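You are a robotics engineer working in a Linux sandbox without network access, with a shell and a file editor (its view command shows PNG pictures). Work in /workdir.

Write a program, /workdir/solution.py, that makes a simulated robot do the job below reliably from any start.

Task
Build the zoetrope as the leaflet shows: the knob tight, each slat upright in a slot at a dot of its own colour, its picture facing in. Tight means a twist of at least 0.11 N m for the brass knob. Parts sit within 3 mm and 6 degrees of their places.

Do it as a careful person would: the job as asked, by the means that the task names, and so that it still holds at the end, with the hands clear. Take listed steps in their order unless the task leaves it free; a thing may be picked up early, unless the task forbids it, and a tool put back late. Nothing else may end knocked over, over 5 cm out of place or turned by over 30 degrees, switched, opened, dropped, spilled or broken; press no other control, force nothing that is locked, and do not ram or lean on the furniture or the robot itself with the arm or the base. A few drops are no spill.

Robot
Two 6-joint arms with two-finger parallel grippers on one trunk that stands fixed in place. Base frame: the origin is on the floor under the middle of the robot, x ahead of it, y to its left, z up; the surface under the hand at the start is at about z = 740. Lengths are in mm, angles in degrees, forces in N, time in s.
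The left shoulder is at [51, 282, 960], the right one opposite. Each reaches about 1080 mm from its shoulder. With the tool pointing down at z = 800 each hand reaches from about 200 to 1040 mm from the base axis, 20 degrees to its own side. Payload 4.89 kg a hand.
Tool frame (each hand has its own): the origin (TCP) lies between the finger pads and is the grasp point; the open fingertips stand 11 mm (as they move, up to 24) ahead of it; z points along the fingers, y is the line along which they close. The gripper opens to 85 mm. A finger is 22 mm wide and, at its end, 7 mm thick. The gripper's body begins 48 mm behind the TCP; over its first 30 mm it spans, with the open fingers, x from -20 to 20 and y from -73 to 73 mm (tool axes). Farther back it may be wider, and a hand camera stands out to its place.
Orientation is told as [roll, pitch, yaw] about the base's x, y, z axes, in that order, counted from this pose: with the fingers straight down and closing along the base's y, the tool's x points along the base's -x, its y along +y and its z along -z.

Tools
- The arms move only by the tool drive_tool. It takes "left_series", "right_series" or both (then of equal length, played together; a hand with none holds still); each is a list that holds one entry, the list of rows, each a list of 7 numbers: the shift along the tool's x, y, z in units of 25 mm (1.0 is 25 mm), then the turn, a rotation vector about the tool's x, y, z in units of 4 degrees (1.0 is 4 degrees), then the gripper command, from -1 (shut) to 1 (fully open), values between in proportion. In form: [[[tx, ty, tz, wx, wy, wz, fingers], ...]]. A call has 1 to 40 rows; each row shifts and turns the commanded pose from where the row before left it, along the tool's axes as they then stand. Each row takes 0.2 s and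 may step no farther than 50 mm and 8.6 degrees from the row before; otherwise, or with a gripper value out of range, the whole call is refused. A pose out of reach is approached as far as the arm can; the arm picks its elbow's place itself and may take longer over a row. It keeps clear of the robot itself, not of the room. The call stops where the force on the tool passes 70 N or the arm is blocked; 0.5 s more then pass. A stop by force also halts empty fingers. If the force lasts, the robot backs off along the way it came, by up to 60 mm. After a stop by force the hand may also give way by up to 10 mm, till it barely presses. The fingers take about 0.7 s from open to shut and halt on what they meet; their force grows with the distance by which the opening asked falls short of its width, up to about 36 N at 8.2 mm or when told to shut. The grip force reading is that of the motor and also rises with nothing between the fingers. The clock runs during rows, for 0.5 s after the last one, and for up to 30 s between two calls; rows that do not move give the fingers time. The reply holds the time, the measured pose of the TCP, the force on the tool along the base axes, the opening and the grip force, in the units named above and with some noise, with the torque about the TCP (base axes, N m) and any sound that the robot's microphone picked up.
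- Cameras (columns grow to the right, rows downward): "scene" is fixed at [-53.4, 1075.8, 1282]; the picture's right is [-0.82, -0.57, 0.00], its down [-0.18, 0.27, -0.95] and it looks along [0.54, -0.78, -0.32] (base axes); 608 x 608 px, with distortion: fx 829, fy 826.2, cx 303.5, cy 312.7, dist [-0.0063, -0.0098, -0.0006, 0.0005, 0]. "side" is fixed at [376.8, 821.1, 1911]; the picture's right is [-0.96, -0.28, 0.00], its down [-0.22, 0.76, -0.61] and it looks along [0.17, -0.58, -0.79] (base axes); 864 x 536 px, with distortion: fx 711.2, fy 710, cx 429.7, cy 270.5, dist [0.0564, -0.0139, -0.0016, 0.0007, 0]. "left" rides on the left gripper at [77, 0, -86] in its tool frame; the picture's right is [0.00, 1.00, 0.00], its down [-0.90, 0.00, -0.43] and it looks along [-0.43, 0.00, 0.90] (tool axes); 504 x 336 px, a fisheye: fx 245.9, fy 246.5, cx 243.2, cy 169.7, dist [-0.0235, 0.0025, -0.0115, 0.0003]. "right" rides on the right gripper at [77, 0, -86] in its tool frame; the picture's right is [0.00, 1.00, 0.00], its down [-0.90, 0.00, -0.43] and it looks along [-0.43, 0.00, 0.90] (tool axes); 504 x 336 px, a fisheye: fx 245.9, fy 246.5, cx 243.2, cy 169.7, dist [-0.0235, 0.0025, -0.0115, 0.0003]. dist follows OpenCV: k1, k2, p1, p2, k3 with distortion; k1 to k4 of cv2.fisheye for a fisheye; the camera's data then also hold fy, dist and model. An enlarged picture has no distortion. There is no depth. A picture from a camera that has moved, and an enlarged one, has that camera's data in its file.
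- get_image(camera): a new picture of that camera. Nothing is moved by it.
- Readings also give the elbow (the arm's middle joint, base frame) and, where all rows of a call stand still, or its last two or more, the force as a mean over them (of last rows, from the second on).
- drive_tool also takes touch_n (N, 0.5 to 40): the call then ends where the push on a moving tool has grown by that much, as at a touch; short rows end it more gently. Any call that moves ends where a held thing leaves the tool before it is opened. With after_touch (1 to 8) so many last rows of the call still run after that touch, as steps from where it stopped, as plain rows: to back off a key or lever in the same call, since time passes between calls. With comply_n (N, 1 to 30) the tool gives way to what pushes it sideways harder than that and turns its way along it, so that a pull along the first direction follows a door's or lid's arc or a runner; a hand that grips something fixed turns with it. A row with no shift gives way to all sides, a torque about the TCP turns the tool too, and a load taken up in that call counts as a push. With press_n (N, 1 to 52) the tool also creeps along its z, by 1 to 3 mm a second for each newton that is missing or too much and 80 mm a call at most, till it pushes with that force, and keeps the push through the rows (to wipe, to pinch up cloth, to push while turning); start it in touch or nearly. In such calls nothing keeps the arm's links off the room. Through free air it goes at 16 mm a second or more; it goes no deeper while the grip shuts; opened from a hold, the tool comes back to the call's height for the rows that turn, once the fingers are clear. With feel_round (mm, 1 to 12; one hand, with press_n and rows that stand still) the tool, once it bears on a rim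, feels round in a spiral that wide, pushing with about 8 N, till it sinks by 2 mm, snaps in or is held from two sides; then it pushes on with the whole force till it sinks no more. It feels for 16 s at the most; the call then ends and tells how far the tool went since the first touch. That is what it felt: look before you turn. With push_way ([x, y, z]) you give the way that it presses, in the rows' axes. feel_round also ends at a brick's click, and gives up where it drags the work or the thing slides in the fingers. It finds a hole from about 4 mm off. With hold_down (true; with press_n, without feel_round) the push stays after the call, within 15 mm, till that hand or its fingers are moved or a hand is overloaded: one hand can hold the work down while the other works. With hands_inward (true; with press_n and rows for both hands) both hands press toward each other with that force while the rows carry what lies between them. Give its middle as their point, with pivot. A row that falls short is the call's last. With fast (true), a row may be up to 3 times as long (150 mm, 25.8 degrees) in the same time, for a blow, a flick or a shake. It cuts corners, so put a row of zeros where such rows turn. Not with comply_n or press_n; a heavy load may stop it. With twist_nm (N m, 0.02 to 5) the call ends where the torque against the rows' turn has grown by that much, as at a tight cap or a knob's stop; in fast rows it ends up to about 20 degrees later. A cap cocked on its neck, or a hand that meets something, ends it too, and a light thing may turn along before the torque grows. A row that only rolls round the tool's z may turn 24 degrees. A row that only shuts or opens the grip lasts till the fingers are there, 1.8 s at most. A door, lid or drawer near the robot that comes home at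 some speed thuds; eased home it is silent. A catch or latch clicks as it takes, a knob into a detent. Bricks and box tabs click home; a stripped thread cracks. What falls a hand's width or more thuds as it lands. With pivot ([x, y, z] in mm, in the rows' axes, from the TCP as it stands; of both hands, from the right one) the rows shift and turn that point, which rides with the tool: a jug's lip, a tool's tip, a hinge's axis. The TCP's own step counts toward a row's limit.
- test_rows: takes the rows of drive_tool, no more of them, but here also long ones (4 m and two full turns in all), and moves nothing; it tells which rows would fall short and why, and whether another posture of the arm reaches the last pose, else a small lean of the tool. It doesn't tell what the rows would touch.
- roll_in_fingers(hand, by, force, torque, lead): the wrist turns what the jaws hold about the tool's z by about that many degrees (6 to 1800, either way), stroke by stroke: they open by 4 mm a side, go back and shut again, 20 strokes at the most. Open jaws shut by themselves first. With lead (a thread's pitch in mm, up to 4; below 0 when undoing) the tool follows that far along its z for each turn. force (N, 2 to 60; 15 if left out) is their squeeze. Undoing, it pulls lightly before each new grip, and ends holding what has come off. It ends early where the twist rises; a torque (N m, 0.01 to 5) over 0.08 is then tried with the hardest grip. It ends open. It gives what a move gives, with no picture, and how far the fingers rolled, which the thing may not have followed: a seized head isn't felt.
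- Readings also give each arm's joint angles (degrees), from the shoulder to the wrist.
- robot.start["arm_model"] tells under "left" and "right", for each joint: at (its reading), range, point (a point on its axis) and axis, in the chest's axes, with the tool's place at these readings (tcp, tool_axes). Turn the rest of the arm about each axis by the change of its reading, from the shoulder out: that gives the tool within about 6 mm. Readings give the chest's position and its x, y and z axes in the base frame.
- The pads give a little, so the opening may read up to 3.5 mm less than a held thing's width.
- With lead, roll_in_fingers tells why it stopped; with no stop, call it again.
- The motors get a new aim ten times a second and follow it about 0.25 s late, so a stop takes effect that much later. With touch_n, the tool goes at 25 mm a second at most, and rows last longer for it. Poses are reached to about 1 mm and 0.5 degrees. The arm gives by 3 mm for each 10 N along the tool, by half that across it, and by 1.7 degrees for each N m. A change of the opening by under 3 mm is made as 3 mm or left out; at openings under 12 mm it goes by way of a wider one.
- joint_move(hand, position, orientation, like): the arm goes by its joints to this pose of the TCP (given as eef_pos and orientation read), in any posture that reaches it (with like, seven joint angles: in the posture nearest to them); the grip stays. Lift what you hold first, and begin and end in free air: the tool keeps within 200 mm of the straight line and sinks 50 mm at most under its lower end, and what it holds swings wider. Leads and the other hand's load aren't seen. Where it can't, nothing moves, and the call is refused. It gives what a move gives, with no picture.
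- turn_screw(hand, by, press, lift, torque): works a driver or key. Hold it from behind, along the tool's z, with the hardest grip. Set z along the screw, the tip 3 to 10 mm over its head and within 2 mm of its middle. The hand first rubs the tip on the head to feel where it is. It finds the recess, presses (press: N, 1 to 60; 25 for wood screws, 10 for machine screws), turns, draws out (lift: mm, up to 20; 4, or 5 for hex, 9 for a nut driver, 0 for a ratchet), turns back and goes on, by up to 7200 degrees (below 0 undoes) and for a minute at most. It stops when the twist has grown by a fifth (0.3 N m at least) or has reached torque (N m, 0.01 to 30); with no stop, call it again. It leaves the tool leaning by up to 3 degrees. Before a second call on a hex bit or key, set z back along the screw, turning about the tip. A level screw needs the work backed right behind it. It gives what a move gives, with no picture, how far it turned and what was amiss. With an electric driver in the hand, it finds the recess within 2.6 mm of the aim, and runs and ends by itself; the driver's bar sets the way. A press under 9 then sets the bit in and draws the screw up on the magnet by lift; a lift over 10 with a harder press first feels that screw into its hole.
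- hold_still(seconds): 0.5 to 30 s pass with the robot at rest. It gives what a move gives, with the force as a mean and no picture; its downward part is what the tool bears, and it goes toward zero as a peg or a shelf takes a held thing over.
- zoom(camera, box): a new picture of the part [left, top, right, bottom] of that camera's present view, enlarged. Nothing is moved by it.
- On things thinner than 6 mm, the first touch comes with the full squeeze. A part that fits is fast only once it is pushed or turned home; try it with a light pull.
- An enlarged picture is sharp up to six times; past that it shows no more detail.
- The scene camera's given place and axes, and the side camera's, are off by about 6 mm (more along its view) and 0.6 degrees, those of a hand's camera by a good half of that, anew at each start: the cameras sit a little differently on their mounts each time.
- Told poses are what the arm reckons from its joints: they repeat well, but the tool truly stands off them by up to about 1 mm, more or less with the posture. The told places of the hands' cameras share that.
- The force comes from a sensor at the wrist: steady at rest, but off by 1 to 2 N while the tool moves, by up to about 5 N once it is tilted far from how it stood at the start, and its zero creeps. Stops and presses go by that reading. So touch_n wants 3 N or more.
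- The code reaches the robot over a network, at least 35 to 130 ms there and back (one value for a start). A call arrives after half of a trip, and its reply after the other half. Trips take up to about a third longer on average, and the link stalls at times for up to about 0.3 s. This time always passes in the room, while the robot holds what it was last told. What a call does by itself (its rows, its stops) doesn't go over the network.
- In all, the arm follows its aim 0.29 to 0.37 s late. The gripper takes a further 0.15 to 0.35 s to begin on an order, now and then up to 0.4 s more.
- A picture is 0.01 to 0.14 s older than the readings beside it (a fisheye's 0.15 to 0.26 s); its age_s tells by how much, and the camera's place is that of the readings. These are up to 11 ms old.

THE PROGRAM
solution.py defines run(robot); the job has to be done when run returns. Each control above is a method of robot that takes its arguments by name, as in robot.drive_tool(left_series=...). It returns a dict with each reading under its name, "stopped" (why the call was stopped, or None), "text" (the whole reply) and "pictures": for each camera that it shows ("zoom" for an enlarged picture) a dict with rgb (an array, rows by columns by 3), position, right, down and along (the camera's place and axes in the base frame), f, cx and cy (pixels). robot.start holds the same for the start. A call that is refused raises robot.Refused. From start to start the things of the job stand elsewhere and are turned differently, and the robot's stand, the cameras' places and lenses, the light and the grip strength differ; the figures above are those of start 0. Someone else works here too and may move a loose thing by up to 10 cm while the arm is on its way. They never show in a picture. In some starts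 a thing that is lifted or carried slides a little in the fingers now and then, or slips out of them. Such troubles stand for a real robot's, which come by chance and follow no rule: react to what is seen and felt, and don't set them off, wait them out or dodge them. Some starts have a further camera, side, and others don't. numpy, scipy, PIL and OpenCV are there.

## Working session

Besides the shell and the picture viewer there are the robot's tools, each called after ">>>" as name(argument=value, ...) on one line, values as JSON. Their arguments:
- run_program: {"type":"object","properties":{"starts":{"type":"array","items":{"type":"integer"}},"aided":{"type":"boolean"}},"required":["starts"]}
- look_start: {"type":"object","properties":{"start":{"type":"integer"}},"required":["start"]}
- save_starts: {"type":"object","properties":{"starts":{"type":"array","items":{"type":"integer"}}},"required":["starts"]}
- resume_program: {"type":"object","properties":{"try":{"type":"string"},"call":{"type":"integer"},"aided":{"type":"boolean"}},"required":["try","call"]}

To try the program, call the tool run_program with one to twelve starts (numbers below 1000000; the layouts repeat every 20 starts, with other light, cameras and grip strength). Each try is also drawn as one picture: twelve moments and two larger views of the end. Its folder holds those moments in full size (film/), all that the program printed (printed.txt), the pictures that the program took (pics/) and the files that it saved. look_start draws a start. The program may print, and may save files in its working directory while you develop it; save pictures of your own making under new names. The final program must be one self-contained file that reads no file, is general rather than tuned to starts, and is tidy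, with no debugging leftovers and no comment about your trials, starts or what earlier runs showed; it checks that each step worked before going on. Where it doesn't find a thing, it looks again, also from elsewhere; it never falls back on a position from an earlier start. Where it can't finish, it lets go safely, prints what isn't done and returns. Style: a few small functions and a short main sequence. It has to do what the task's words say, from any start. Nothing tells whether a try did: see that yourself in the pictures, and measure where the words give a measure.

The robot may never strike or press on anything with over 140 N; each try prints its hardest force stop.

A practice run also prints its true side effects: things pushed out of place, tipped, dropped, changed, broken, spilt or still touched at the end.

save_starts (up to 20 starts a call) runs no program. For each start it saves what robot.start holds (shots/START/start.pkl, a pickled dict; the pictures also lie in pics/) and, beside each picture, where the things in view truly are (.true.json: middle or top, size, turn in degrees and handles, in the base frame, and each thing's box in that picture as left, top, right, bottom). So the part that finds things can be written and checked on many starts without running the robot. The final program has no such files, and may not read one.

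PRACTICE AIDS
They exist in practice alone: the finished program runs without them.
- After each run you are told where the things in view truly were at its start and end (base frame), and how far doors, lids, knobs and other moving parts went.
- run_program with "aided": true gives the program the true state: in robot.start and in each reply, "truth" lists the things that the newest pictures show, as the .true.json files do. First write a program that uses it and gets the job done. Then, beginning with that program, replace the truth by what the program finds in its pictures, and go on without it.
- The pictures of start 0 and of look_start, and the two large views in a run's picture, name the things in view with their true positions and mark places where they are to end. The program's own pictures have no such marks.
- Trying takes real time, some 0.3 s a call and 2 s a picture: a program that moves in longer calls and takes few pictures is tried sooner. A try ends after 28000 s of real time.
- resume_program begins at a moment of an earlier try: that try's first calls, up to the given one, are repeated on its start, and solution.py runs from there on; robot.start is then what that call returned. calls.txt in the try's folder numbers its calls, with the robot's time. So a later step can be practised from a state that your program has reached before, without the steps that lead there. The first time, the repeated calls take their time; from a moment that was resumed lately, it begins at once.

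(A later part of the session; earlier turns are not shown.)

```bash
cd /workdir && cat dev/src/50_handle.py
```

```text
# ---------------------------------------------------------------- taking and carrying

NUDGES = sorted(((2.2 * x, 2.2 * y, 0) for x in range(-2, 3) for y in range(-2, 3) if abs(x * y) < 4), key=np.linalg.norm)
CLEAR_PLACE, CLEAR_YAW = 172 * spokes(155), 65.0
TIPPING_PITCH = 50.0
SPARE_PLACES = block([-48], [-315, -245, -175, 175, 245, 315], [0])


def grasps(part):
    """Ways to take a part: (tool pose, the part's pose in the tool, its width between the fingers)."""
    kind, pose = part.kind, part.pose
    if part.fallen:
        return [(grasp, grasp.inverse() @ pose, width) for grasp, width in pinches(part)]
    if pose.tilt < 45:
        holds = [Pose((kind.tips + fingertips(kind.width)) * Z, tool(yaw))
                 for yaw in ((90, -90) if kind is SLAT else range(0, 360, 15))]
        return [(pose @ hold, hold.inverse(), kind.width) for hold in holds]
    found = []
    for yaw, pitch in itertools.product(range(0, 360, 15 if pose.tilt > 135 else 90), (-25, 0, 25, TIPPING_PITCH)):
        width = kind.height if pose.tilt < 135 and yaw % 180 else kind.width
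        grasp = Pose(part.middle, tool(bearing_of(pose.axes[:, 2]) + yaw, pitch))
        grasp = grasp.nudged([0, 0, 6 - abs(pitch) / 20 - fingertips(width), 0, 0, 0])
        found.append((grasp, grasp.inverse() @ pose, width))
    return found


def pinches(part):
    """Tool poses that take a fallen slat across or by its ends, each with the width between the fingers."""
    *across, ends = part.pose.axes.T
    ways = [(axis, block([-1.5, 1.5], [-17, 17], [along]))
            for axis in across if abs(axis[2]) < 0.72 for along in range(6, 73, 11)]
    if abs(ends[2]) < 0.4:
        ways += [(ends, block([-1.5, 1.5], [aside - 4, aside + 4], [0, 78])) for aside in range(-12, 13, 4)]
    for (closing, section), yaw, lean in itertools.product(ways, (90, -90), range(-20, 21, 10)):
        points, axes = part.pose(section), tool(bearing_of(closing) + yaw, lean)
        tips = at_height(points.mean(0), max(points[:, 2].min() - 4, points[:, 2].max() - 16))
        width = np.ptp(points @ axes[:, 1])
        yield Pose(tips - axes[:, 2] * fingertips(width), axes), width


def hand_over(pose):
    """The pose from which the hand goes down slowly: its fingertips are still above the slats."""
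    return pose.at(max(pose.place[2] + 55, MAT_GUESS + 160))


def room_for(grasp, width, points):
    """How near the open gripper comes to these points on its way down."""
    return min(gripper_clearance(grasp.raised(by), min(width + FINGER_ROOM, 85), points) for by in (0, 25, 50))


def best_grasp(bench, hand, part, suits):
    """The roomiest and most upright way to take the part that suits what follows; one that failed before comes last."""
    (points, slats), options = bench.obstacles(part), []
    for grasp, held, width in grasps(part):
        rooms = {slat: min(room_for(grasp, width, slat.pose(PLATE)), gripper_clearance(grasp, width, slat.pose(PLATE)))
                 for slat in slats}
        in_the_way = [slat for slat in slats if rooms[slat] < -1]
        room = min(8, room_for(grasp, width, points), *(rooms[slat] for slat in slats if slat not in in_the_way))
        failures = sum(apart(grasp.place, other.place) < 14 and abs(grasp.axes[:, 1] @ other.axes[:, 1]) > 0.85
                       for other in bench.missed)
        awkward = (abs(hand.wrist(grasp)) / 60 + 30 * abs(grasp.axes[2, 1]) + 10 * abs(grasp.axes[2, 0]) + width / 20
                   + abs(part.kind.middle(held)[0]) / 12 + 7 * failures + 12 * len(in_the_way)
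                   + 6 * (part.kind is KNOB and width < KNOB.width))
        if room > -3 and hand.reaches(hand_over(grasp)) and suits(held):
            options.append((min(room, 4 * room) - awkward, in_the_way, grasp, held, width))
    if not options:
        raise Trouble(f"the {hand.side} hand has no way to take the {part}")
    dbg("take", part, "merit %.1f" % max(o[0] for o in options), "of", len(options))  #dbg
    _, in_the_way, *best = max(options, key=lambda option: option[0])
    if in_the_way:
        raise Trouble(f"the {in_the_way[0]} is in the way of the {part}", in_the_way)
    return best


def grab(bench, hand, part, suits):
    """Goes down on to the part by feel, shuts the fingers and checks that it is between them."""
    grasp, held, width = best_grasp(bench, hand, part, suits)
    kind, opening = part.kind, min(width + FINGER_ROOM, 85)
    dbg("grasp", grasp.place, "yaw", yaw_of(grasp.axes), "lean", 180 - grasp.tilt, "width", float(width))  #dbg
    hand.travel(hand_over(grasp))
    hand.grip(opening)
    hand.descend(grasp)
    if hand.pose.place[2] < grasp.place[2] + (10 if part.fallen else 5):
        hand.grip(0)
        hand.least_gap = max(min(kind.width, width) - 4, 1.2)
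        if hand.least_gap < hand.gap < width + 2:
            held = hand.pose.inverse() @ grasp @ held
            hand.held = Part(kind, kind.posed(kind.middle(held) * [1, 0, 1], held.axes), part.colour)
            hand.taken_at = hand.pose
            bench.forget(part)
            bench.strays = []
            note_held(hand, "gripped")  #dbg
            return
        hand.grip(opening)
    hand.back_off(30)
    bench.missed.append(grasp)
    raise Trouble(f"the fingers missed the {part}")


def take(bench, hand, part, suits):
    """Lifts a part out of its holder or off its peg; one that lies under the disc is first drawn out."""
    grab(bench, hand, part, suits)
    if len(part.kind.seat) and abs(part.pose.place[2] - bench.mat - part.kind.stands) < 3:
        bench.fixtures.append(part.pose(part.kind.seat))
        bench.holders += [upright(part.pose.place, bearing_of(part.pose.axes[:, 0]))] * (part.kind is SLAT)
    under = DISC_RADIUS + 6 - min(apart(point, bench.spindle) for point in part.body)
    if under > 0 and part.middle[2] < bench.mat + 45:
        outward = spokes(bearing_of(part.middle - bench.spindle))
        hand.move(Pose(hand.aim.place + under * outward + 6 * Z, hand.aim.axes), step=5)
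    hand.rise(18, step=5)
    hand.move(hand.above(hand.aim, TRAVEL_Z))
    note_held(hand, "lifted")  #dbg


def lower_into(hand, entrance, depth, enough):
    """Lowers the held part by feel into or on to its seat; where it lands on the rim, it tries beside that place.

    At the tool pose `entrance` the part's foot is level with the rim; it has gone in once it is `enough` lower.
    If it has slid in the fingers, the highest landing tells where the rim is.
    """
    def now():
        return entrance.place[2] - hand.pose.place[2]

    def sink(nudge):
        goal = Pose(entrance.place + turn(yaw_of(entrance.axes) * Z) @ nudge - depth * Z, entrance.axes)
        if sunk or hand.stopped:
            hand.back_off(now() - min([*sunk.values(), now()]) + 15)
            hand.move(goal.at(hand.aim.place[2]))
        for _ in range(2):
            touched = hand.feel(Pose(at_height(hand.aim.place, goal.place[2]), goal.axes), 1.2, comply_n=2)
            if not touched or now() > max(enough, depth - 10):
                break
        dbg("sunk", hand.held, nudge, now(), "of", depth, "moved", hand.pose.place[:2] - goal.place[:2])  #dbg
        sunk[nudge] = now()
        return sunk[nudge] > enough + min(0, *sunk.values())

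    sunk = {}
    hand.feel(entrance.raised(9), 5)
    for nudge in NUDGES:
        if sink(nudge):
            return
        deepest = max(sunk, key=sunk.get)
        if sunk[deepest] > enough + min(0, *sunk.values()) and sink(deepest):
            return
    hand.back_off(25)
    raise Trouble(f"the {hand.held} did not go into its place")


def put_back(bench, hand):
    """Lowers what the hand holds, by feel, to where it was taken from."""
    try:
        hand.back_off(25)
        bench.use(hand).travel(hand.above(hand.taken_at, TRAVEL_Z))
        if not hand.feel(hand.taken_at.raised(12), 5):
            hand.feel(hand.taken_at.raised(-5), 1.2, comply_n=2)
    except Trouble as trouble:
        print("While putting a part back:", trouble)
    if hand.held:
        bench.note(Part(hand.held.kind, hand.taken_at @ hand.held.pose, hand.held.colour))
        hand.let_go()
    hand.back_off(30)


def set_down(hand, goal, drop):
    """Lowers the held part until it touches, and lets go of it this much higher."""
    hand.travel(hand_over(goal))
    hand.descend(goal)
    hand.back_off(drop)
    hand.let_go()
    hand.rise(50, step=8)


def stand_aside(bench, slat):
    """Moves a slat that is in the way to an empty holder or, where there is none, to a spare place on the mat."""
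    def serves(stand, held):
        return hand.reaches(hand_over(stand @ held.inverse()))

    hand = bench.use(bench.nearer(slat.middle))
    stands = sorted(bench.holders, key=lambda holder: apart(holder.place, hand.shoulder))
    stands += [upright(place) for place in sorted(bench.on_axis(0) + SPARE_PLACES,
                                                  key=lambda place: abs(apart(place, slat.middle) - 170))]
    stands = [stand for stand in stands if any(serves(stand, held) for _, held, _ in grasps(slat))
              and all(np.linalg.norm(other.body - stand.place, axis=1).min() > 38 for other in bench.parts)]
    if not stands:
        raise Trouble(f"there is no room on the mat for the {slat}")
    if slat in bench.parts:
        examine(bench, hand, slat)
    take(bench, hand, slat, lambda held: serves(stands[0], held))
    bench.filled = {index for index in bench.filled if bench.slots[index] is not slat.pose}
    entrance = (stands[0] @ hand.held.pose.inverse()).raised(HOLDER[0, 2])
    hand.travel(hand.above(entrance, TRAVEL_Z))
    lower_into(hand, entrance, 18, 5.5)
    hand.let_go()
    hand.rise(50, step=8)
    bench.note(Part(SLAT, stands[0], slat.colour))


def in_the_clear(bench, part):
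    return apart(part.middle, bench.spindle + CLEAR_PLACE) < 30


def tip_up(bench, hand, part):
    """Brings a round part that does not stand squarely to the clear place; once there, tips it by a quarter turn."""
    def turned(held):
        """The tool's axes when it sets the part down."""
        by_its_ends = abs(held.axes[1, 2]) > 0.7
        return tool(CLEAR_YAW - 90 * by_its_ends, pitch_of(part.pose.axes @ held.axes.T) - 90 * there)

    def suits(held):
        axes = turned(held)
        return -45 < pitch_of(axes) < 30 and (not there or (axes @ held.axes - part.pose.axes)[2, 2] > 0.7)

    place, there = bench.on_axis(4) + CLEAR_PLACE, in_the_clear(bench, part)
    take(bench, hand, part, suits)
    axes = turned(hand.held.pose)
    set_down(hand, Pose(place - axes @ hand.held.middle, axes), 0)
    bench.note(Part(part.kind, upright(at_height(place, bench.mat))))


def lay_out(bench, part):
    """Moves a fallen slat to the clear place in front of the base; the hand leans so that it comes to lie flat."""
    hand = bench.use(bench.nearer(part.middle))
    examine(bench, hand, part)
    take(bench, hand, part, lambda held: True)
    normal, _, length = (POINTING_DOWN @ hand.held.pose.axes).T
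    flatten = turn_of(swing(normal * np.copysign(1, normal[2]), Z))
    yaw = wrap(CLEAR_YAW - bearing_of(turn(flatten) @ length) + 15, 180) - 15
    axes = turn(yaw * Z) @ turn(unit(flatten) * min(np.linalg.norm(flatten), 15)) @ POINTING_DOWN
    place = bench.on_axis(0) + CLEAR_PLACE
    set_down(hand, Pose(place - axes @ hand.held.middle, axes), 2)
    part.pose = part.kind.posed(place, *facing([CLEAR_YAW], 90))
    bench.note(part)


def pass_upright(bench, part, suits):
    """The left hand takes a laid-out slat by its edges, near its foot, and holds it upright for the right one."""
    giver, taker = bench.use(bench.left), bench.right
    examine(bench, giver, part)
    picture = view_of(giver, part, 12, OVERHEAD)
    _, pose = spot([picture], part.kind, [part.pose], 3)
    part.pose = part.kind.posed(part.middle, right_way_round(picture, part.kind, pose))
    if abs(part.pose.axes[2, 0]) < 0.97:
        raise Trouble(f"the {part} does not lie flat")
    take(bench, giver, part, lambda held: held.axes[0, 2] < -0.99 and held.place[0] < 20)
    giver.travel(Pose(bench.on_axis(250) - 130 * X, tool(-45, -90)))
    grab(bench, taker, Part(SLAT, giver.pose @ giver.held.pose, part.colour), suits)
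    taker.taken_at = upright(part.middle) @ taker.held.pose.inverse()
    giver.let_go()
    giver.move(giver.aim.nudged([0, 0, -70, 0, 0, 0]), step=10)
    giver.move(Pose(giver.aim.place + [150, 170, 80], tool()))
    giver.park()
```

```bash
cd /workdir && cat dev/src/60_build.py; cat dev/build.py; cat dev/ed.py; cat dev/verdict.py
```

```text
# ---------------------------------------------------------------- the steps

TIGHT, TWIST_ASKED = 0.11, 0.17


def on_spindle(bench, hand, held):
    """A tool pose within reach that has the held part upright with its foot at the spindle's tip, or None."""
    poses = [upright(bench.spindle, yaw) @ held.inverse() for yaw in range(0, 360, 15)]
    return min((pose for pose in poses if hand.reaches(pose.raised(60))), key=lambda pose: abs(hand.wrist(pose)),
               default=None)


def find_upright(bench, kind):
    """Gives a hand and a part of this kind that it has measured; one that has fallen over is stood up first."""
    for _ in range(6):
        part = bench.known(kind)
        hand = bench.use(bench.nearer(part.middle))
        find_spindle(bench, hand)
        examine(bench, hand, part)
        if kind is KNOB and part.pose.tilt < 45 and shows_bore(hand, part):
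            part.pose = KNOB.posed(part.middle, *facing([0], 180))
        perched = kind is KNOB and (abs(part.pose.place[2] - bench.mat) > 1.8 or part.pose.tilt > 8)
        if part.pose.tilt < 45 and (in_the_clear(bench, part) or not perched):
            return hand, part
        tip_up(bench, hand, part)
    raise Trouble(f"the {kind.name} does not stand upright")


def bring_to_spindle(bench, kind, depth, enough):
    """Fetches a part and lowers it on to the spindle; the hand still holds it, unless it has slipped out."""
    hand, part = find_upright(bench, kind)
    try:
        take(bench, hand, part, lambda held: on_spindle(bench, hand, held))
        entrance = on_spindle(bench, hand, hand.held.pose)
        hand.travel(entrance.raised(20))
        lower_into(hand, entrance, depth, enough)
    except Slipped as trouble:
        print("Checking whether it fell on to the spindle:", trouble)
    return hand


def feel_top(bench, hand, gap, top):
    """Feels with the fingertips beside the spindle how far the stack stands over this height."""
    wanted = Pose(bench.on_axis(top + fingertips(gap)), tool(hand.heading(bench.spindle)))
    hand.rise(30, step=8)
    hand.travel(wanted.at(bench.spindle[2] + 50))
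    hand.grip(gap)
    touched = hand.feel(wanted.raised(-7), 3)
    dbg("felt top", hand.pose.place[2] - wanted.place[2], touched)  #dbg
    return hand.pose.place[2] - wanted.place[2] if touched else -np.inf


def thread(bench, kind, top):
    """Puts a ring on the spindle; gives the hand that now rests on it and how far it still has to go down."""
    depth = min(SPINDLE_TOP - (top - kind.height) + 3, 44 + fingertips(kind.width) + kind.tips)
    hand = bring_to_spindle(bench, kind, depth, 6)
    if hand.held:
        hand.let_go()
    off = feel_top(bench, hand, 34 if kind is DISC else 13, top)
    if off < -3:
        hand.back_off(20)
        raise Trouble(f"the {kind.name} is not on the spindle")
    bench.loose[kind] -= 1
    return hand, off


def press_home(hand, kind, off):
    """Bearings are push fits; the other rings are pressed only if they hang."""
    seated = hand.pose.place[2] - off
    for _ in range(4):
        if kind is BEARING or off > 1.5:
            hand.drive(hand.rest(12), press_n=50 if kind is BEARING else 30)
            off = hand.pose.place[2] - seated
            dbg("pressed", kind.name, off, hand.force)  #dbg
        if off < 1.5:
            break
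    hand.back_off(18)
    if abs(off) > 2.5:
        raise Trouble(f"the {kind.name} is not seated: its top is {off:.0f} mm off")


def set_knob(bench):
    hand = bring_to_spindle(bench, KNOB, 9, 2)
    if not hand.held and feel_top(bench, hand, 0, SPINDLE_TOP + 5) < 0:
        hand.back_off(20)
        raise Trouble("the knob is not on the spindle")
    if not hand.held:
        hand.back_off(10)
        hand.grip(KNOB.width + FINGER_ROOM)
        hand.feel(hand.aim.at(bench.spindle[2] - 3 + KNOB.tips + fingertips(KNOB.width)), 3)
    hand.held = None
    return hand


def screw_down(bench, hand):
    """Rolls the knob down its thread until the twist rises."""
    grasp = Pose(at_height(hand.pose.place, bench.spindle[2] - 3 + KNOB.tips + fingertips(KNOB.width)),
                 tool(hand.heading(bench.spindle)))
    lowest, rolled = bench.mat + STACK[-1][1] + KNOB.tips + fingertips(KNOB.width), 0.0
    for _ in range(7):
        reply = hand.call("roll_in_fingers", hand=hand.side, by=600, force=25, torque=TWIST_ASKED, lead=THREAD_PITCH)
        hand.read(reply)
        rolled += reply["fingers rolled"]
        dbg("rolled", rolled, hand.pose.place[2] - lowest, hand.stopped)  #dbg
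        risen, gone = "twist" in hand.stopped, "nothing" in hand.stopped
        hand.aim, hand.fingers = hand.pose, (KNOB.width + FINGER_ROOM) / 42.5 - 1
        if gone:
            raise Trouble("the knob has come off the spindle")
        hand.move(grasp.at(max(grasp.place[2] - rolled / 360 * THREAD_PITCH, lowest)))
        if risen and rolled > 1200:
            return


def twist(hand):
    """Turns the knob on a little with the hardest grip; gives the greatest twist that it took."""
    unloaded, twists = hand.torque[2], []
    hand.grip(0)
    while len(twists) < 8 and max(twists, default=0) < TWIST_ASKED + 0.02:
        hand.move(Pose(hand.aim.place, turn(-1.5 * Z) @ hand.aim.axes))
        twists.append(hand.torque[2] - unloaded)
    dbg("twists", unloaded, np.array(twists))  #dbg
    hand.grip(KNOB.width + FINGER_ROOM)
    return max(twists)


def fit_knob(bench):
    """Gives what is amiss with the knob, if anything."""
    hand = set_knob(bench)
    screw_down(bench, hand)
    tight = any(twist(hand) > TIGHT + 0.04 for _ in range(4))
    off = feel_top(bench, hand, 0, STACK[-1][1] + KNOB.height)
    hand.back_off(20)
    if off < -3:
        raise Trouble("the knob has come off the spindle")
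    bench.loose[KNOB] = 0
    return [] if tight and off < 2.5 else ["the knob is not screwed down tight"]


def turn_disc(bench, hand, by):
    """Takes the disc by its hub and turns it on its bearings."""
    grasp = Pose(bench.on_axis(STACK[2][1] - 13 + fingertips(DISC.width)), tool(hand.heading(bench.spindle) - by / 2))
    hand.grip(DISC.width + FINGER_ROOM)
    hand.travel(grasp.raised(70))
    if not hand.feel(grasp, 4):
        hand.grip(DISC.width - 3)
        hand.move(Pose(grasp.place, turn(by * Z) @ grasp.axes))
        hand.grip(DISC.width + FINGER_ROOM)
        bench.slots = [spun(bench, slot, by) for slot in bench.slots]
    hand.back_off(70)


def spun(bench, slot, by):
    return upright(bench.spindle, by) @ upright(bench.spindle).inverse() @ slot


def at_mouth(slot, held):
    return (slot @ held.inverse()).raised(SLOT_MOUTH - SLOT_FLOOR)


def fetch_slat(bench, index, part):
    """Gives the hand that now holds the slat for this slot; turns the disc first if the slot is out of its reach."""
    def suits(held, by=0):
        return hand.reaches(at_mouth(spun(bench, bench.slots[index], by), held).at(TRAVEL_Z - 15))

    if part.fallen:
        lay_out(bench, part)
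    hand = bench.use(bench.right if part.fallen else bench.nearer(part.middle))
    look_at_disc(bench, hand)
    holds = [held for _, held, _ in grasps(Part(SLAT, upright(part.middle)))]
    turns = (by for by in range(-165, 166, 15) if (all if part.fallen else any)(suits(held, by) for held in holds))
    by = min(turns, key=abs, default=0)
    if by:
        turn_disc(bench, hand, by + 15 * np.sign(by))
        look_at_disc(bench, hand)
    if part.fallen:
        pass_upright(bench, part, suits)
    else:
        examine(bench, hand, part)
        take(bench, hand, part, suits)
    return hand


def insert_slat(bench, index):
    """Stands a slat of this slot's colour in it. One that gets away is looked for at once, first of all in the slot."""
    if index in bench.filled:
        return
    part = bench.known(SLAT, SLOT_COLOURS[index])
    try:
        hand = fetch_slat(bench, index, part)
        entrance = at_mouth(bench.slots[index], hand.held.pose)
        hand.travel(hand.above(entrance, TRAVEL_Z))
        lower_into(hand, entrance, 22, 5.5)
        hand.let_go()
        bench.filled.add(index)
        hand.rise(50, step=8)
        note_placed(hand, part, bench.slots[index])  #dbg
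        look_at_disc(bench, hand)
        if index not in bench.filled:
            raise Slipped(f"the {part} did not stay in its slot")
    except Slipped:
        bench.look_round(SLAT, part.colour)
        in_slot = Part(SLAT, bench.slots[index], part.colour)
        if confirm(bench.use(bench.nearer(in_slot.middle)), in_slot):
            bench.parts.insert(0, in_slot)
        raise


def insist(bench, step, *arguments):
    """Tries a step several times; after a failure the hands put back what they hold and make room."""
    in_the_way = []
    for tries_left in reversed(range(10)):
        try:
            for slat in in_the_way:
                stand_aside(bench, slat)
            return step(bench, *arguments)
        except Trouble as trouble:
            dbg("TROUBLE", step.__name__, trouble)  #dbg
            in_the_way = trouble.in_the_way
            for hand in (bench.left, bench.right):
                if hand.held:
                    put_back(bench, hand)
            if not tries_left:
                raise


def fill_slots(bench):
    """Gives the slats that are still missing; one that cannot be had now is tried again after the others."""
    for index in list(range(12)) * 3:
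        try:
            insist(bench, insert_slat, index)
        except Trouble as trouble:
            print("Leaving a slot for later:", trouble)
    return [f"one {colour} slat is not in its slot" for index, colour in enumerate(SLOT_COLOURS) if index not in bench.filled]


def build(bench):
    """Gives what is amiss."""
    insist(bench, find_base)
    insist(bench, calibrate_on, bench.left, BEARING)
    insist(bench, calibrate_on, bench.right, DISC)
    for kind, top in STACK:
        hand, off = insist(bench, thread, kind, top)
        press_home(hand, kind, off)
    return insist(bench, fit_knob) + fill_slots(bench)


def run(robot):
    bench = Bench(robot)
    try:
        amiss = build(bench)
    except Trouble as trouble:
        amiss = [f"{trouble}, so the later steps were left out"]
    finally:  #dbg
        dump(truth=robot.start.get("truth"))  #dbg
    print("Not done: " + "; ".join(amiss) if amiss else "The zoetrope is built.")
    for hand in (bench.left, bench.right):
        try:
            hand.park()
        except Trouble as trouble:
            print("While clearing the hands:", trouble)
import sys,glob
final='--final' in sys.argv
extra=[a for a in sys.argv[1:] if not a.startswith('--')]
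src=''
for f in sorted(glob.glob('/workdir/dev/src/*.py')): src+=open(f).read().rstrip('\n')+'\n\n\n'
src=src.rstrip('\n')+'\n'
if final: src=''.join(l for l in src.splitlines(True) if not l.rstrip().endswith('#dbg'))
else:
    open('/workdir/dev/lib.py','w').write(src+'\ndef dbg(*a): pass\ndef note_fit(*a): pass\n')
    src+='\n'+open('/workdir/dev/dbg.py').read()
    for f in extra: src+='\n'+open(f).read()
open('/workdir/solution.py','w').write(src)
def sub(f,a,b):
    p='/workdir/dev/src/'+f; s=open(p).read(); assert s.count(a)==1,(f,s.count(a),a); open(p,'w').write(s.replace(a,b))
def cut(f,a,b,new=''):
    p='/workdir/dev/src/'+f; s=open(p).read(); i=s.index(a); j=s.index(b,i) if b else len(s); open(p,'w').write(s[:i]+new+s[j:])
# judges runs from the last truth in their logs (aided runs only)
import sys,glob,re
for r in sorted(glob.glob('/workdir/runs/%s*'%sys.argv[1])):
    t=open(r+'/debug.txt').read().split('\n'); print(r.split('/')[-1],t[-2].split()[0])
    last=None
    for l in t:
        if re.search('INJECT|LANDED|bore 0.[6-9]|bore 1|TROUBLE|DOUBT|right way|fallen slat merit',l):
            l=re.sub(r'\s+',' ',l).replace('TROUBLE ','').replace('insert_slat ','').replace('the ','')[:90]; key=l.split(' ',1)[1]
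            if key!=last: print('   ',l)
            last=key
```

```bash
cd /workdir/dev && cp -r src src_v8 && python verdict.py 025_start82 && python verdict.py 025_start78 && cat f.sh
```

```text
025_start82 5503.6
    584.4 INJECT drop knob [705.1 187.7 974.2] lean 46 filled 0
    584.4 LANDED []
    606.0 fit_knob knob is not on spindle
    704.8 bore 1.0
    764.1 bore 0.94
    1386.1 INJECT drop green slat [780.6 77.8 975.6] lean 0 filled 3
    1386.1 LANDED [([625.0, -410.0, 788.0], 0), ([781.0, 77.0, 788.0], 0)]
    1458.0 green slat slipped out of fingers
    1646.9 fingers missed purple slat
    1838.6 INJECT drop orange slat [784.5 -71.6 974.9] lean 0 filled 7
    1838.6 LANDED [([776.0, -39.0, 803.0], 90), ([664.0, -77.0, 842.0], 1)]
    1932.8 orange slat slipped out of fingers
    1974.8 orange fallen slat is not where it was seen
    2567.6 green fallen slat is not where it was seen
    2670.1 take green fallen slat merit -6.6 of 106
    2670.1 purple slat is in way of green fallen slat
    2697.4 fingers missed purple slat
    2746.2 green fallen slat is not where it was seen
    2847.8 no green slat is in sight
    2922.3 green fallen slat is not where it was seen
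    3195.3 fingers missed purple slat
    3708.0 orange fallen slat is not where it was seen
    3820.5 take orange fallen slat merit -40.4 of 12
    3820.5 blue slat is in way of orange fallen slat
    4012.0 take orange fallen slat merit -3.8 of 20
    4075.0 right way round 0.28387976 0.22340393 69.5 225.5
    4075.0 take orange fallen slat merit 1.5 of 2
    4259.2 no green slat is in sight
    4515.4 green fallen slat is not where it was seen
    4558.9 take green fallen slat merit -7.3 of 85
    4558.9 purple slat is in way of green fallen slat
    4596.6 fingers missed purple slat
    4635.4 take green fallen slat merit -4.2 of 85
    4657.8 fingers missed green fallen slat
    4706.7 green fallen slat is not where it was seen
    4887.2 fingers missed purple slat
    5325.4 take green fallen slat merit 4.0 of 86
    5419.9 right way round 0.16588575 0.55698234 73.0 205.5
    5419.9 take green fallen slat merit 1.4 of 2
025_start78 753.5
    241.1 INJECT drop collar [722.4 271.7 973.9] lean 22 filled 0
    241.1 LANDED [([719.0, 245.0, 763.0], 48)]
    267.4 thread collar is not on spindle
    368.5 thread collar is not where it was seen
    747.0 thread green slat is in way of collar
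#!/bin/bash
# usage: f.sh run from to [extra grep -v]
awk -v a=$2 -v b=$3 '$1+0>=a && $1+0<=b' /workdir/runs/$1/debug.txt | grep -v '   \. \|photograph' | sed 's/look<view<//; s/view_of<//; s/<bring_to_spindle//' | grep -v "${4:-zzzz}" | cut -c1-150
```

```bash
cd /workdir/dev && ./f.sh 025_start82 1386 1700 'picture\|look' | head -90
```

```text
1386.1 INJECT drop green slat [780.6  77.8 975.6] lean 0 filled 3
1386.1 LANDED [([625.0, -410.0, 788.0], 0), ([781.0, 77.0, 788.0], 0)]
1437.0 survey 
1437.0 strays
1449.0    pic 123 confirm<insert_slat
1449.0 confirm green slat [7.9105e+02 2.1000e-01 8.4125e+02] 0.46 dull
1452.9    pic 124 confirm<insert_slat
1452.9 confirm green slat [789.88   8.73 842.34] 0.52 dull
1458.0    pic 125 confirm<insert_slat
1458.0 confirm green slat [796.62  -3.72 840.59] 0.48 dull
1458.0 TROUBLE insert_slat the green slat slipped out of the fingers
1461.4 disc right [739.71 -60.18 797.24] 13.54 1.0
1461.4 filled [0, 1, 2]
1465.9    pic 127 confirm<examine
1465.9 confirm green slat [ 623.9  -409.8   789.36] 1.0 green
1469.4    pic 128 measure<examine
1473.5    pic 129 measure<examine
1473.5 measure green slat [ 624.48 -409.84  787.51] tilt 0.18 1.0
1473.5 take green slat merit 6.5 of 2
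1473.5 grasp [ 624.45 -409.79  807.41] yaw -90.03 lean 0.18 width 3.0
1488.5 HELD gripped green slat off [-0.17  1.1   0.41] tilt 0 gap 3.0
1492.4 HELD lifted green slat off [-0.36  0.36 -0.19] tilt 0 gap 3.0
1505.6 sunk green slat (0.0, 0.0, 0) 14.1 of 22 moved [-0.45  0.18]
1510.3 PLACED green slat off [-2.96 -0.56 -1.41] tilt 4
1514.2 disc right [739.38 -60.91 797.15] 13.76 1.0
1514.2 filled [0, 1, 2, 3]
1524.2 disc left [740.26 -59.92 797.65] 13.86 1.0
1524.2 filled [0, 1, 2, 3]
1547.6 disc left [740.54 -59.83 797.65] 13.85 1.0
1547.6 filled [0, 1, 2, 3]
1551.0    pic 133 confirm<examine
1551.0 confirm blue slat [854.37  96.44 791.47] 1.0 blue
1554.4    pic 134 measure<examine
1558.5    pic 135 measure<examine
1558.5 measure blue slat [855.3   96.04 788.66] tilt 0.27 1.0
1558.5 take blue slat merit 6.4 of 2
1558.5 grasp [855.22  96.   807.41] yaw -89.85 lean 0.27 width 3.0
1573.1 HELD gripped blue slat off [-1.04 -0.37  0.41] tilt 0 gap 3.0
1577.0 HELD lifted blue slat off [-0.84 -0.17  0.61] tilt 0 gap 3.0
1589.2 sunk blue slat (0.0, 0.0, 0) 13.2 of 22 moved [ 1.33 -0.06]
1593.9 PLACED blue slat off [-0.04  1.71 -1.41] tilt 1
1598.6 disc left [740.57 -59.95 797.62] 13.28 1.0
1598.6 filled [0, 1, 2, 3, 4]
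1601.3 disc left [740.67 -59.96 797.64] 13.28 1.0
1601.3 filled [0, 1, 2, 3, 4]
1624.5 disc left [740.4  -59.82 797.64] 13.42 1.0
1624.5 filled [0, 1, 2, 3, 4]
1627.8    pic 139 confirm<examine
1627.8 confirm purple slat [764.24  95.91 791.1 ] 1.0 purple
1631.3    pic 140 measure<examine
1635.4    pic 141 measure<examine
1635.4 measure purple slat [764.92  95.59 789.3 ] tilt 0.25 1.0
1635.4 take purple slat merit 6.5 of 2
1635.4 grasp [764.84  95.55 807.41] yaw -89.84 lean 0.25 width 3.0
1646.9 TROUBLE insert_slat the fingers missed the purple slat
1656.6 disc right [739.57 -60.59 797.12] 13.28 1.0
1656.6 filled [0, 1, 2, 3, 4]
1660.9    pic 143 confirm<examine
1660.9 confirm purple slat [ 623.25 -344.36  790.01] 1.0 purple
1664.4    pic 144 measure<examine
1668.5    pic 145 measure<examine
1668.5 measure purple slat [ 623.89 -343.82  788.46] tilt 0.18 1.0
1668.5 take purple slat merit 6.4 of 2
1668.5 grasp [ 623.86 -343.77  807.41] yaw -89.94 lean 0.18 width 3.0
1682.5 HELD gripped purple slat off [438.57 141.67   1.18] tilt 0 gap 3.0
1686.4 HELD lifted purple slat off [438.28 141.14 168.92] tilt 0 gap 3.0
```

```bash
cd /workdir/dev && ./f.sh 025_start78 241 760 'picture\|look' | head -120
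```

```text
241.1 INJECT drop collar [722.4 271.7 973.9] lean 22 filled 0
241.1 LANDED [([719.0, 245.0, 763.0], 48)]
265.6 felt top -6.82 False
267.4 TROUBLE thread the collar is not on the spindle
312.8 survey 
312.8 strays 
352.2    pic 48 find_spindle<find_upright
352.2 spindle left [689.16 -10.43 853.02] 1.0
356.9    pic 49 confirm<examine
356.9 confirm collar [724.65 354.02 754.27] 0.34 
361.2    pic 50 confirm<examine
361.2 confirm collar [717.33 336.89 760.87] 0.34 
368.5    pic 51 confirm<examine
368.5 confirm collar [710.94 353.51 750.15] 0.45 
368.5 TROUBLE thread the collar is not where it was seen
379.3    pic 52 find_spindle<find_upright
379.3 spindle right [689.36  -9.22 853.02] 1.0
384.0    pic 53 confirm<examine
384.0 confirm collar [ 673.59 -370.32  760.35] 0.37 
388.3    pic 54 confirm<examine
388.3 confirm collar [ 677.24 -371.54  752.69] 0.39 
395.6    pic 55 confirm<examine
395.6 confirm collar [ 677.38 -374.12  757.59] 0.35 
395.6 TROUBLE thread the collar is not where it was seen
406.4    pic 56 find_spindle<find_upright
406.4 spindle left [689.54 -10.34 853.02] 1.0
410.8    pic 57 confirm<examine
410.8 confirm collar [627.3  220.27 813.09] 0.61 
415.2    pic 58 confirm<examine
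415.2 confirm collar [596.14 239.28 806.88] 0.12 
422.5    pic 59 confirm<examine
422.5 confirm collar [591.87 220.79 802.34] 0.2 
429.6    pic 60 measure<examine
434.7    pic 61 measure<examine
434.7 measure collar [653.59 214.53 755.97] tilt 103.8 0.19
439.1    pic 62 measure<examine
439.1 measure collar [649.69 216.81 760.07] tilt 103.8 0.17
439.1 measure collar [650.93 217.5  765.64] tilt 118.07 0.28
445.9    pic 63 measure<examine
445.9 measure collar [640.99 214.9  780.3 ] tilt 90.0 0.11
445.9 measure collar [618.57 242.88 859.64] tilt 90.0 0.15
445.9 measure collar [642.53 220.69 782.41] tilt 103.8 0.12
456.3    pic 64 measure<examine
456.3 measure collar [623.24 199.99 852.79] tilt 90.0 0.04
456.3 measure collar [616.19 230.74 835.85] tilt 103.8 0.02
456.3 measure collar [634.25 209.98 882.5 ] tilt 103.8 0.02
456.3 measure collar [627.21 228.81 822.52] tilt 103.8 0.0
456.3 TROUBLE thread the collar is not where it was seen
463.1    pic 65 find_spindle<find_upright
463.1 spindle left [689.4  -10.66 853.02] 1.0
467.6    pic 66 confirm<examine
467.6 confirm collar [627.25 216.26 813.52] 0.61 
471.9    pic 67 confirm<examine
471.9 confirm collar [635.13 214.11 806.43] 0.17 
479.1    pic 68 confirm<examine
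479.1 confirm collar [593.68 216.97 802.15] 0.18 
486.3    pic 69 measure<examine
491.3    pic 70 measure<examine
491.3 measure collar [652.9  214.48 757.61] tilt 102.91 0.21
495.7    pic 71 measure<examine
495.7 measure collar [650.35 213.62 762.08] tilt 0.0 0.21
495.7 measure collar [651.15 217.15 765.31] tilt 119.11 0.28
502.4    pic 72 measure<examine
502.4 measure collar [646.86 210.29 778.82] tilt 90.0 0.12
502.4 measure collar [641.11 223.2  787.2 ] tilt 90.0 0.14
502.4 measure collar [649.14 214.53 788.46] tilt 90.0 0.12
512.4    pic 73 measure<examine
512.4 measure collar [619.52 195.71 851.81] tilt 90.0 0.02
512.4 measure collar [645.2  219.94 769.16] tilt 90.0 0.06
512.4 measure collar [636.2  207.39 867.8 ] tilt 90.0 0.04
512.4 measure collar [648.53 214.2  786.83] tilt 90.0 0.08
512.4 TROUBLE thread the collar is not where it was seen
524.1    pic 74 find_spindle<find_upright
524.1 spindle right [689.77  -9.4  853.02] 1.0
528.8    pic 75 confirm<examine
528.8 confirm collar [ 664.   -340.79  756.72] 0.38 
533.1    pic 76 confirm<examine
533.1 confirm collar [ 664.52 -341.12  756.04] 0.42 
540.4    pic 77 confirm<examine
540.4 confirm collar [ 663.09 -346.16  756.26] 0.38 
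540.4 TROUBLE thread the collar is not where it was seen
551.1    pic 78 find_spindle<find_upright
551.1 spindle left [689.41 -10.31 853.02] 1.0
555.7    pic 79 confirm<examine
555.7 confirm collar [715.89 354.31 761.38] 0.47 
560.1    pic 80 confirm<examine
560.1 confirm collar [717.26 330.7  757.82] 0.46 
567.4    pic 81 confirm<examine
567.4 confirm collar [710.99 343.45 749.56] 0.48 
567.4 TROUBLE thread the collar is not where it was seen
612.4 survey 
612.4 strays 
651.3    pic 94 find_spindle<find_upright
651.3 spindle left [689.39 -10.35 853.02] 1.0
655.5    pic 95 confirm<examine
655.5 confirm collar [719.   272.05 751.73] 0.46 
659.8    pic 96 confirm<examine
659.8 confirm collar [718.71 253.21 760.52] 0.29 
667.1    pic 97 confirm<examine
667.1 confirm collar [716.98 248.46 756.82] 0.5 
667.1 TROUBLE thread the collar is not where it was seen
673.1    pic 98 find_spindle<find_upright
673.1 spindle left [689.27 -10.63 853.02] 1.0
677.5    pic 99 confirm<examine
677.5 confirm collar [718.98 271.63 751.62] 0.44 
681.9    pic 100 confirm<examine
681.9 confirm collar [715.53 273.3  759.74] 0.2 
689.2    pic 101 confirm<examine
689.2 confirm collar [711.27 266.75 750.19] 0.51 
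689.2 TROUBLE thread the collar is not where it was seen
695.4    pic 102 find_spindle<find_upright
695.4 spindle left [689.34 -10.51 853.02] 1.0
699.6    pic 103 confirm<examine
699.6 confirm collar [720.28 245.89 756.07] 0.57 
704.0    pic 104 confirm<examine
704.0 confirm collar [718.77 245.59 784.41] 0.5 
711.3    pic 105 confirm<examine
711.3 confirm collar [719.03 243.6  761.93] 0.94 
718.6    pic 106 measure<examine
724.0    pic 107 measure<examine
```

```bash
cd /workdir/dev && ./f.sh 025_start82 5200 5600 'pic ' | head -50; cat ../runs/025_start82/printed.txt; ./f.sh 025_start82 1932 2130 | head -60
```

```text
5212.1 TROUBLE insert_slat the fingers missed the purple slat
5216.7 disc left [734.99 -59.48 797.65] 15.45 1.0
5216.7 filled [0, 1, 2, 3, 4, 6, 7, 8, 10, 11]
5220.1 confirm purple slat [756.68  97.24 790.83] 1.0 purple
5227.6 measure purple slat [757.61  97.15 788.14] tilt 0.67 1.0
5227.6 take purple slat merit -149.6 of 1
5227.6 grasp [757.39  97.11 807.41] yaw 90.79 lean 0.67 width 3.0
5252.6 TROUBLE insert_slat the fingers missed the purple slat
5295.3 survey 
5295.3 strays 
5312.6 confirm green fallen slat [813.29  84.58 756.49] 0.74 green
5316.7 confirm green fallen slat [805.17  83.29 759.3 ] 0.98 green
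5325.4 measure green fallen slat [805.74  83.39 756.79] tilt 80.8 0.8
5325.4 take green fallen slat merit 4.0 of 86
5325.4 grasp [805.74  83.39 774.23] yaw 1.82 lean 0.0 width 34.0
5342.6 HELD gripped green slat off [ 0.75 -0.54 -0.21] tilt 81 gap 34.0
5346.7 HELD lifted green slat off [ 0.56 -0.98 -0.21] tilt 81 gap 34.0
5374.4 disc right [733.67 -60.27 797.13] 15.35 1.0
5374.4 filled [0, 1, 2, 3, 4, 6, 7, 8, 10, 11]
5396.8 disc right [733.69 -60.45 797.18] 16.56 1.0
5396.8 filled [0, 1, 2, 3, 4, 6, 7, 8, 10, 11]
5406.0 confirm green fallen slat [585.66  11.24 749.54] 0.98 green
5415.4 measure green fallen slat [585.49  11.09 750.6 ] tilt 90.38 0.97
5419.9 right way round 0.16588575 0.55698234 73.0 205.5
5419.9 take green fallen slat merit 1.4 of 2
5419.9 grasp [576.19  -8.85 767.98] yaw 64.99 lean 0.0 width 34.01
5436.3 HELD gripped green slat off [ 0.29 -0.01 -0.4 ] tilt 90 gap 34.0
5440.4 HELD lifted green slat off [ 0.6  -0.05  0.6 ] tilt 90 gap 34.0
5446.7 take green slat merit 7.3 of 2
5446.7 grasp [ 625.51  -74.78 1042.02] yaw 44.79 lean 0.48 width 3.0
5459.6 HELD gripped green slat off [ 0.36 -0.    0.02] tilt 0 gap 3.0
5487.5 sunk green slat (0.0, 0.0, 0) 14.39 of 22 moved [-0.04  0.45]
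5492.2 PLACED green slat off [-3.02  1.52 -1.41] tilt 4
5498.9 disc right [733.56 -60.66 797.16] 16.14 1.0
5498.9 filled [0, 1, 2, 3, 4, 6, 7, 8, 9, 10, 11]
Checking whether it fell on to the spindle: the knob slipped out of the fingers
Leaving a slot for later: the orange fallen slat is not where it was seen
Leaving a slot for later: the green fallen slat is not where it was seen
Leaving a slot for later: the fingers missed the purple slat
Leaving a slot for later: the green fallen slat is not where it was seen
Leaving a slot for later: the fingers missed the purple slat
Not done: one purple slat is not in its slot
1932.8    pic 171 confirm<insert_slat
1932.8 confirm orange slat [787.34 -46.86 844.78] 0.48 dull
1932.8 TROUBLE insert_slat the orange slat slipped out of the fingers
1942.8    pic 172 confirm<examine
1942.8 confirm orange fallen slat [773.   -13.22 762.52] 0.86 orange
1947.1    pic 173 measure<examine
1952.2    pic 174 measure<examine
1952.2 measure orange fallen slat [769.52 -22.74 814.69] tilt 20.95 0.21
1957.1    pic 175 measure<examine
1957.1 measure orange fallen slat [770.33 -29.25 803.48] tilt 89.35 0.35
1957.1 measure orange fallen slat [762.01 -16.8  809.56] tilt 20.69 0.36
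1964.2    pic 176 measure<examine
1964.2 measure orange fallen slat [782.6  -22.71 803.57] tilt 24.42 0.17
1964.2 measure orange fallen slat [779.57 -42.34 759.57] tilt 45.36 0.18
1964.2 measure orange fallen slat [774.84 -40.51 758.83] tilt 44.3 0.12
1974.8    pic 177 measure<examine
1974.8 measure orange fallen slat [770.69  -5.03 780.87] tilt 24.5 0.18
1974.8 measure orange fallen slat [764.31 -23.28 793.72] tilt 66.15 0.3
1974.8 measure orange fallen slat [762.35 -21.47 769.76] tilt 23.7 0.48
1974.8 measure orange fallen slat [762.81 -37.36 759.19] tilt 10.33 0.3
1974.8 TROUBLE insert_slat the orange fallen slat is not where it was seen
1987.0    pic 178 confirm<examine
1987.0 confirm orange fallen slat [792.12 -43.58 756.86] 0.72 dull
1992.4    pic 179 confirm<examine
1992.4 confirm orange fallen slat [769.9  -39.46 757.71] 0.57 dull
1999.5    pic 180 confirm<examine
1999.5 confirm orange fallen slat [775.23 -61.83 755.47] 0.64 dull
1999.5 TROUBLE insert_slat the orange fallen slat is not where it was seen
2040.6 survey 
2040.6 strays 
2074.7    pic 193 confirm<examine
2074.7 confirm orange fallen slat [812.52 -64.58 761.41] 0.77 orange
2080.0    pic 194 confirm<examine
2080.0 confirm orange fallen slat [772.68 -41.84 764.4 ] 0.72 dull
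2087.1    pic 195 confirm<examine
2087.1 confirm orange fallen slat [769.14 -49.55 757.37] 0.76 dull
2093.2    pic 196 measure<examine
2098.3    pic 197 measure<examine
2098.3 measure orange fallen slat [807.33 -61.5  753.95] tilt 24.48 0.2
2102.3    pic 198 measure<examine
2102.3 measure orange fallen slat [793.12 -63.48 791.22] tilt 45.59 0.16
2102.3 measure orange fallen slat [789.49 -61.38 750.32] tilt 96.97 0.13
2108.9    pic 199 measure<examine
2108.9 measure orange fallen slat [811.08 -43.92 752.66] tilt 67.77 0.21
2108.9 measure orange fallen slat [799.95 -67.27 701.1 ] tilt 67.2 0.18
2108.9 measure orange fallen slat [801.74 -52.46 796.24] tilt 21.92 0.17
2119.6    pic 200 measure<examine
2119.6 measure orange fallen slat [793.29 -59.93 777.87] tilt 47.83 0.13
2119.6 measure orange fallen slat [784.06 -55.2  773.47] tilt 82.71 0.21
2119.6 measure orange fallen slat [787.99 -59.43 716.81] tilt 21.27 0.26
2119.6 measure orange fallen slat [789.95 -48.69 734.79] tilt 24.93 0.21
2119.6 TROUBLE insert_slat the orange fallen slat is not where it was seen
2127.5    pic 201 confirm<examine
2127.5 confirm orange fallen slat [683.35 -74.51 808.69] 0.46 orange
```

```bash
cd /workdir/dev && cat off.py see.py dbg.py
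```

```text
import sys,pickle; sys.path.insert(0,'/workdir/dev')
import numpy as np,cv2
import lib; from lib import *
np.set_printoptions(precision=2,suppress=True,linewidth=160)
class FakeHand:
    def __init__(s,side,err): s.side=side; s.camera_error=err
def pic(d,err=None):
    p=Picture.__new__(Picture); p.rgb=cv2.imdecode(d['jpg'],1); p.focal=d['f']; p.middle=d['middle']; p.told=Pose(*d['told']); p.tool=Pose(*d['tool']); p.gap=d['gap']; p.fields={}
    e=d['err'] if err is None else err[d['side']]
    p.hand=FakeHand(d['side'],e); p.correct(e); p.truth=d['truth']; p.tag=d['tag']; p.time=d['time']; return p
def load(run,err=None):
    L=pickle.load(open(f'/workdir/runs/{run}/log.pkl','rb')); P=[pic(d,err) for d in L['pics']]
    for i,p in enumerate(P): p.n=i
    return P,L
def draw(p,*sets,k=1):
    a=cv2.resize(p.rgb[:,:,::-1].copy(),None,fx=k,fy=k,interpolation=cv2.INTER_CUBIC)
    for s,c in zip(sets,[(0,255,0),(255,0,255),(255,255,0),(0,0,255),(255,255,255),(0,255,255)]*9):
        for u in (p.pixels(np.atleast_2d(s))+.5)*k-.5: cv2.circle(a,tuple(int(v) for v in np.round(u*8)),6,c,-1,cv2.LINE_AA,3)
    cv2.putText(a,str(getattr(p,'n','')),(3,14),0,0.5,(0,255,255),1); return a
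def mont(ims,cols,h=400,out='/tmp/m.png'):
    r=[]
    for a in ims:
        k=h/max(a.shape[:2]); a=cv2.resize(a,None,fx=k,fy=k,interpolation=cv2.INTER_AREA if k<1 else cv2.INTER_CUBIC)
        if a.ndim==2: a=cv2.cvtColor(a,cv2.COLOR_GRAY2BGR)
        r.append(np.pad(a,((0,h-a.shape[0]),(0,h-a.shape[1]),(0,0))))
    while len(r)%cols: r.append(np.zeros_like(r[0]))
    cv2.imwrite(out,np.vstack([np.hstack(r[i:i+cols]) for i in range(0,len(r),cols)]))
def circ(c,r,n=36): return np.array(c)+r*spokes(np.arange(n)*360/n)

def outl(p,kind,pose,n=60): return np.concatenate([pose(outline(p,pose,pts,max(n//len(kind.patches),10))[0]) for pts,_ in kind.patches])
# usage: python see.py cols size run:idx,idx-idx ...   (draws the best logged fit with -f)
import sys
from off import *
K={k.name:k for k in (BASE,SPINDLE,COLLAR,BEARING,WASHER,KNOB,KNOB_BORE,DISC,SLAT,FALLEN_SLATS['red'])}
args=[a for a in sys.argv[1:] if a[0]!='-']; ims=[]
for a in args[2:]:
    run,ids=a.split(':'); l=pickle.load(open(f'/workdir/runs/{run}/log.pkl','rb'))
    for s in ids.split(','):
        lo,_,hi=s.partition('-')
        for i in range(int(lo),int(hi or lo)+1):
            d=l['pics'][i]; p=pic(d); p.n=run[-2:]+'/%d'%i; sets=[]
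            if d.get('fits'):
                f=max(d['fits'],key=lambda f:f[3])
                if '-v' in sys.argv: print(p.n,d['tag'][:40],[(x[0],np.round(K[x[0]].middle(Pose(x[1],x[2])),1).tolist(),round(Pose(x[1],x[2]).tilt),round(x[3],2)) for x in d['fits']])
                if '-f' in sys.argv: sets=[outl(p,K[f[0]],Pose(f[1],f[2]))]
            ims.append(draw(p,*sets))
    del l
mont(ims,int(args[0]),int(args[1]))
import pickle as _pickle, sys as _sys, json as _json
_LOG=open('debug.txt','w'); _PICS=[]; _TRUTH=[None]; _TIME=[0]
def dbg(*a):
    _LOG.write('%.1f '%_TIME[0]+' '.join(str(np.round(x,2)) if isinstance(x,(np.ndarray,float)) else str(x) for x in a)+'\n'); _LOG.flush()
_CALL=['']
def note_call(h,rows,o): _CALL[0]='%d rows %s'%(len(rows),o or '')
def note_reply(h,r):
    _TIME[0]=r['time']
    if r.get('truth'): _TRUTH[0]=r['truth']
    if not r.get('pictures'):
        dbg('   .',h.side[0],_CALL[0],r[h.side+'_eef_pos'],r[h.side+'_orientation'],'gap',h.gap,'F',r[h.side+'_force'],'T',r[h.side+'_wrist_torque'],(h.stopped or '')[:110], '|'.join(l for l in r['text'].split('\n') if not l.startswith(('left','right','chest','time','stopped')))[:300])
    _CALL[0]=''
def keep(p):
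    f=_sys._getframe(2); names=[]
    while f and len(names)<5: names.append(f.f_code.co_name); f=f.f_back
    p.n=len(_PICS)
    _PICS.append(dict(tag='<'.join(names),side=p.hand.side,jpg=cv2.imencode('.png',p.rgb)[1],f=p.focal,middle=p.middle,told=(p.told.place,p.told.axes),tool=(p.tool.place,p.tool.axes),gap=p.gap,err=np.array(p.hand.camera_error),truth=_TRUTH[0],time=_TIME[0]))
    dbg('   pic',p.n,_PICS[-1]['tag']); return p
def dump(**k): _pickle.dump(dict(pics=_PICS,**k),open('log.pkl','wb'))
def note_truth(r):
    if r.get('truth'): _TRUTH[0]=r['truth']
def note_fit(pictures,kind,pose,edges):
    for p,e in zip(pictures,edges): _PICS[p.n].setdefault('fits',[]).append((kind.name,pose.place,pose.axes,e.quality(pose)))
_AIDED=[None]
def _truth(hand,name,near):
    if not hand.robot.start.get('truth'): return None
    T=[t for t in hand.robot.get_image(camera=hand.side)['truth'] if name in t['name']]
    t=min(T,key=lambda t:np.linalg.norm(np.array(t['centre'])-near),default=None)
    return t
def note_held(hand,tag):
    p=hand.held; m=p.kind.middle(hand.pose@p.pose); t=_truth(hand,(p.colour+" "+p.kind.name.split()[-1]).strip(),m)
    if t: dbg('HELD',tag,t['name'],'off',hand.pose.inverse()(t['centre'])-p.kind.middle(p.pose),'tilt',t['tilt'],'gap',hand.gap)
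def note_placed(hand,part,slot):
    t=_truth(hand,part.colour+' slat',SLAT.middle(slot))
    if t: dbg('PLACED',t['name'],'off',slot.inverse()(t['centre'])-[0,0,39],'tilt',t['tilt'])
```

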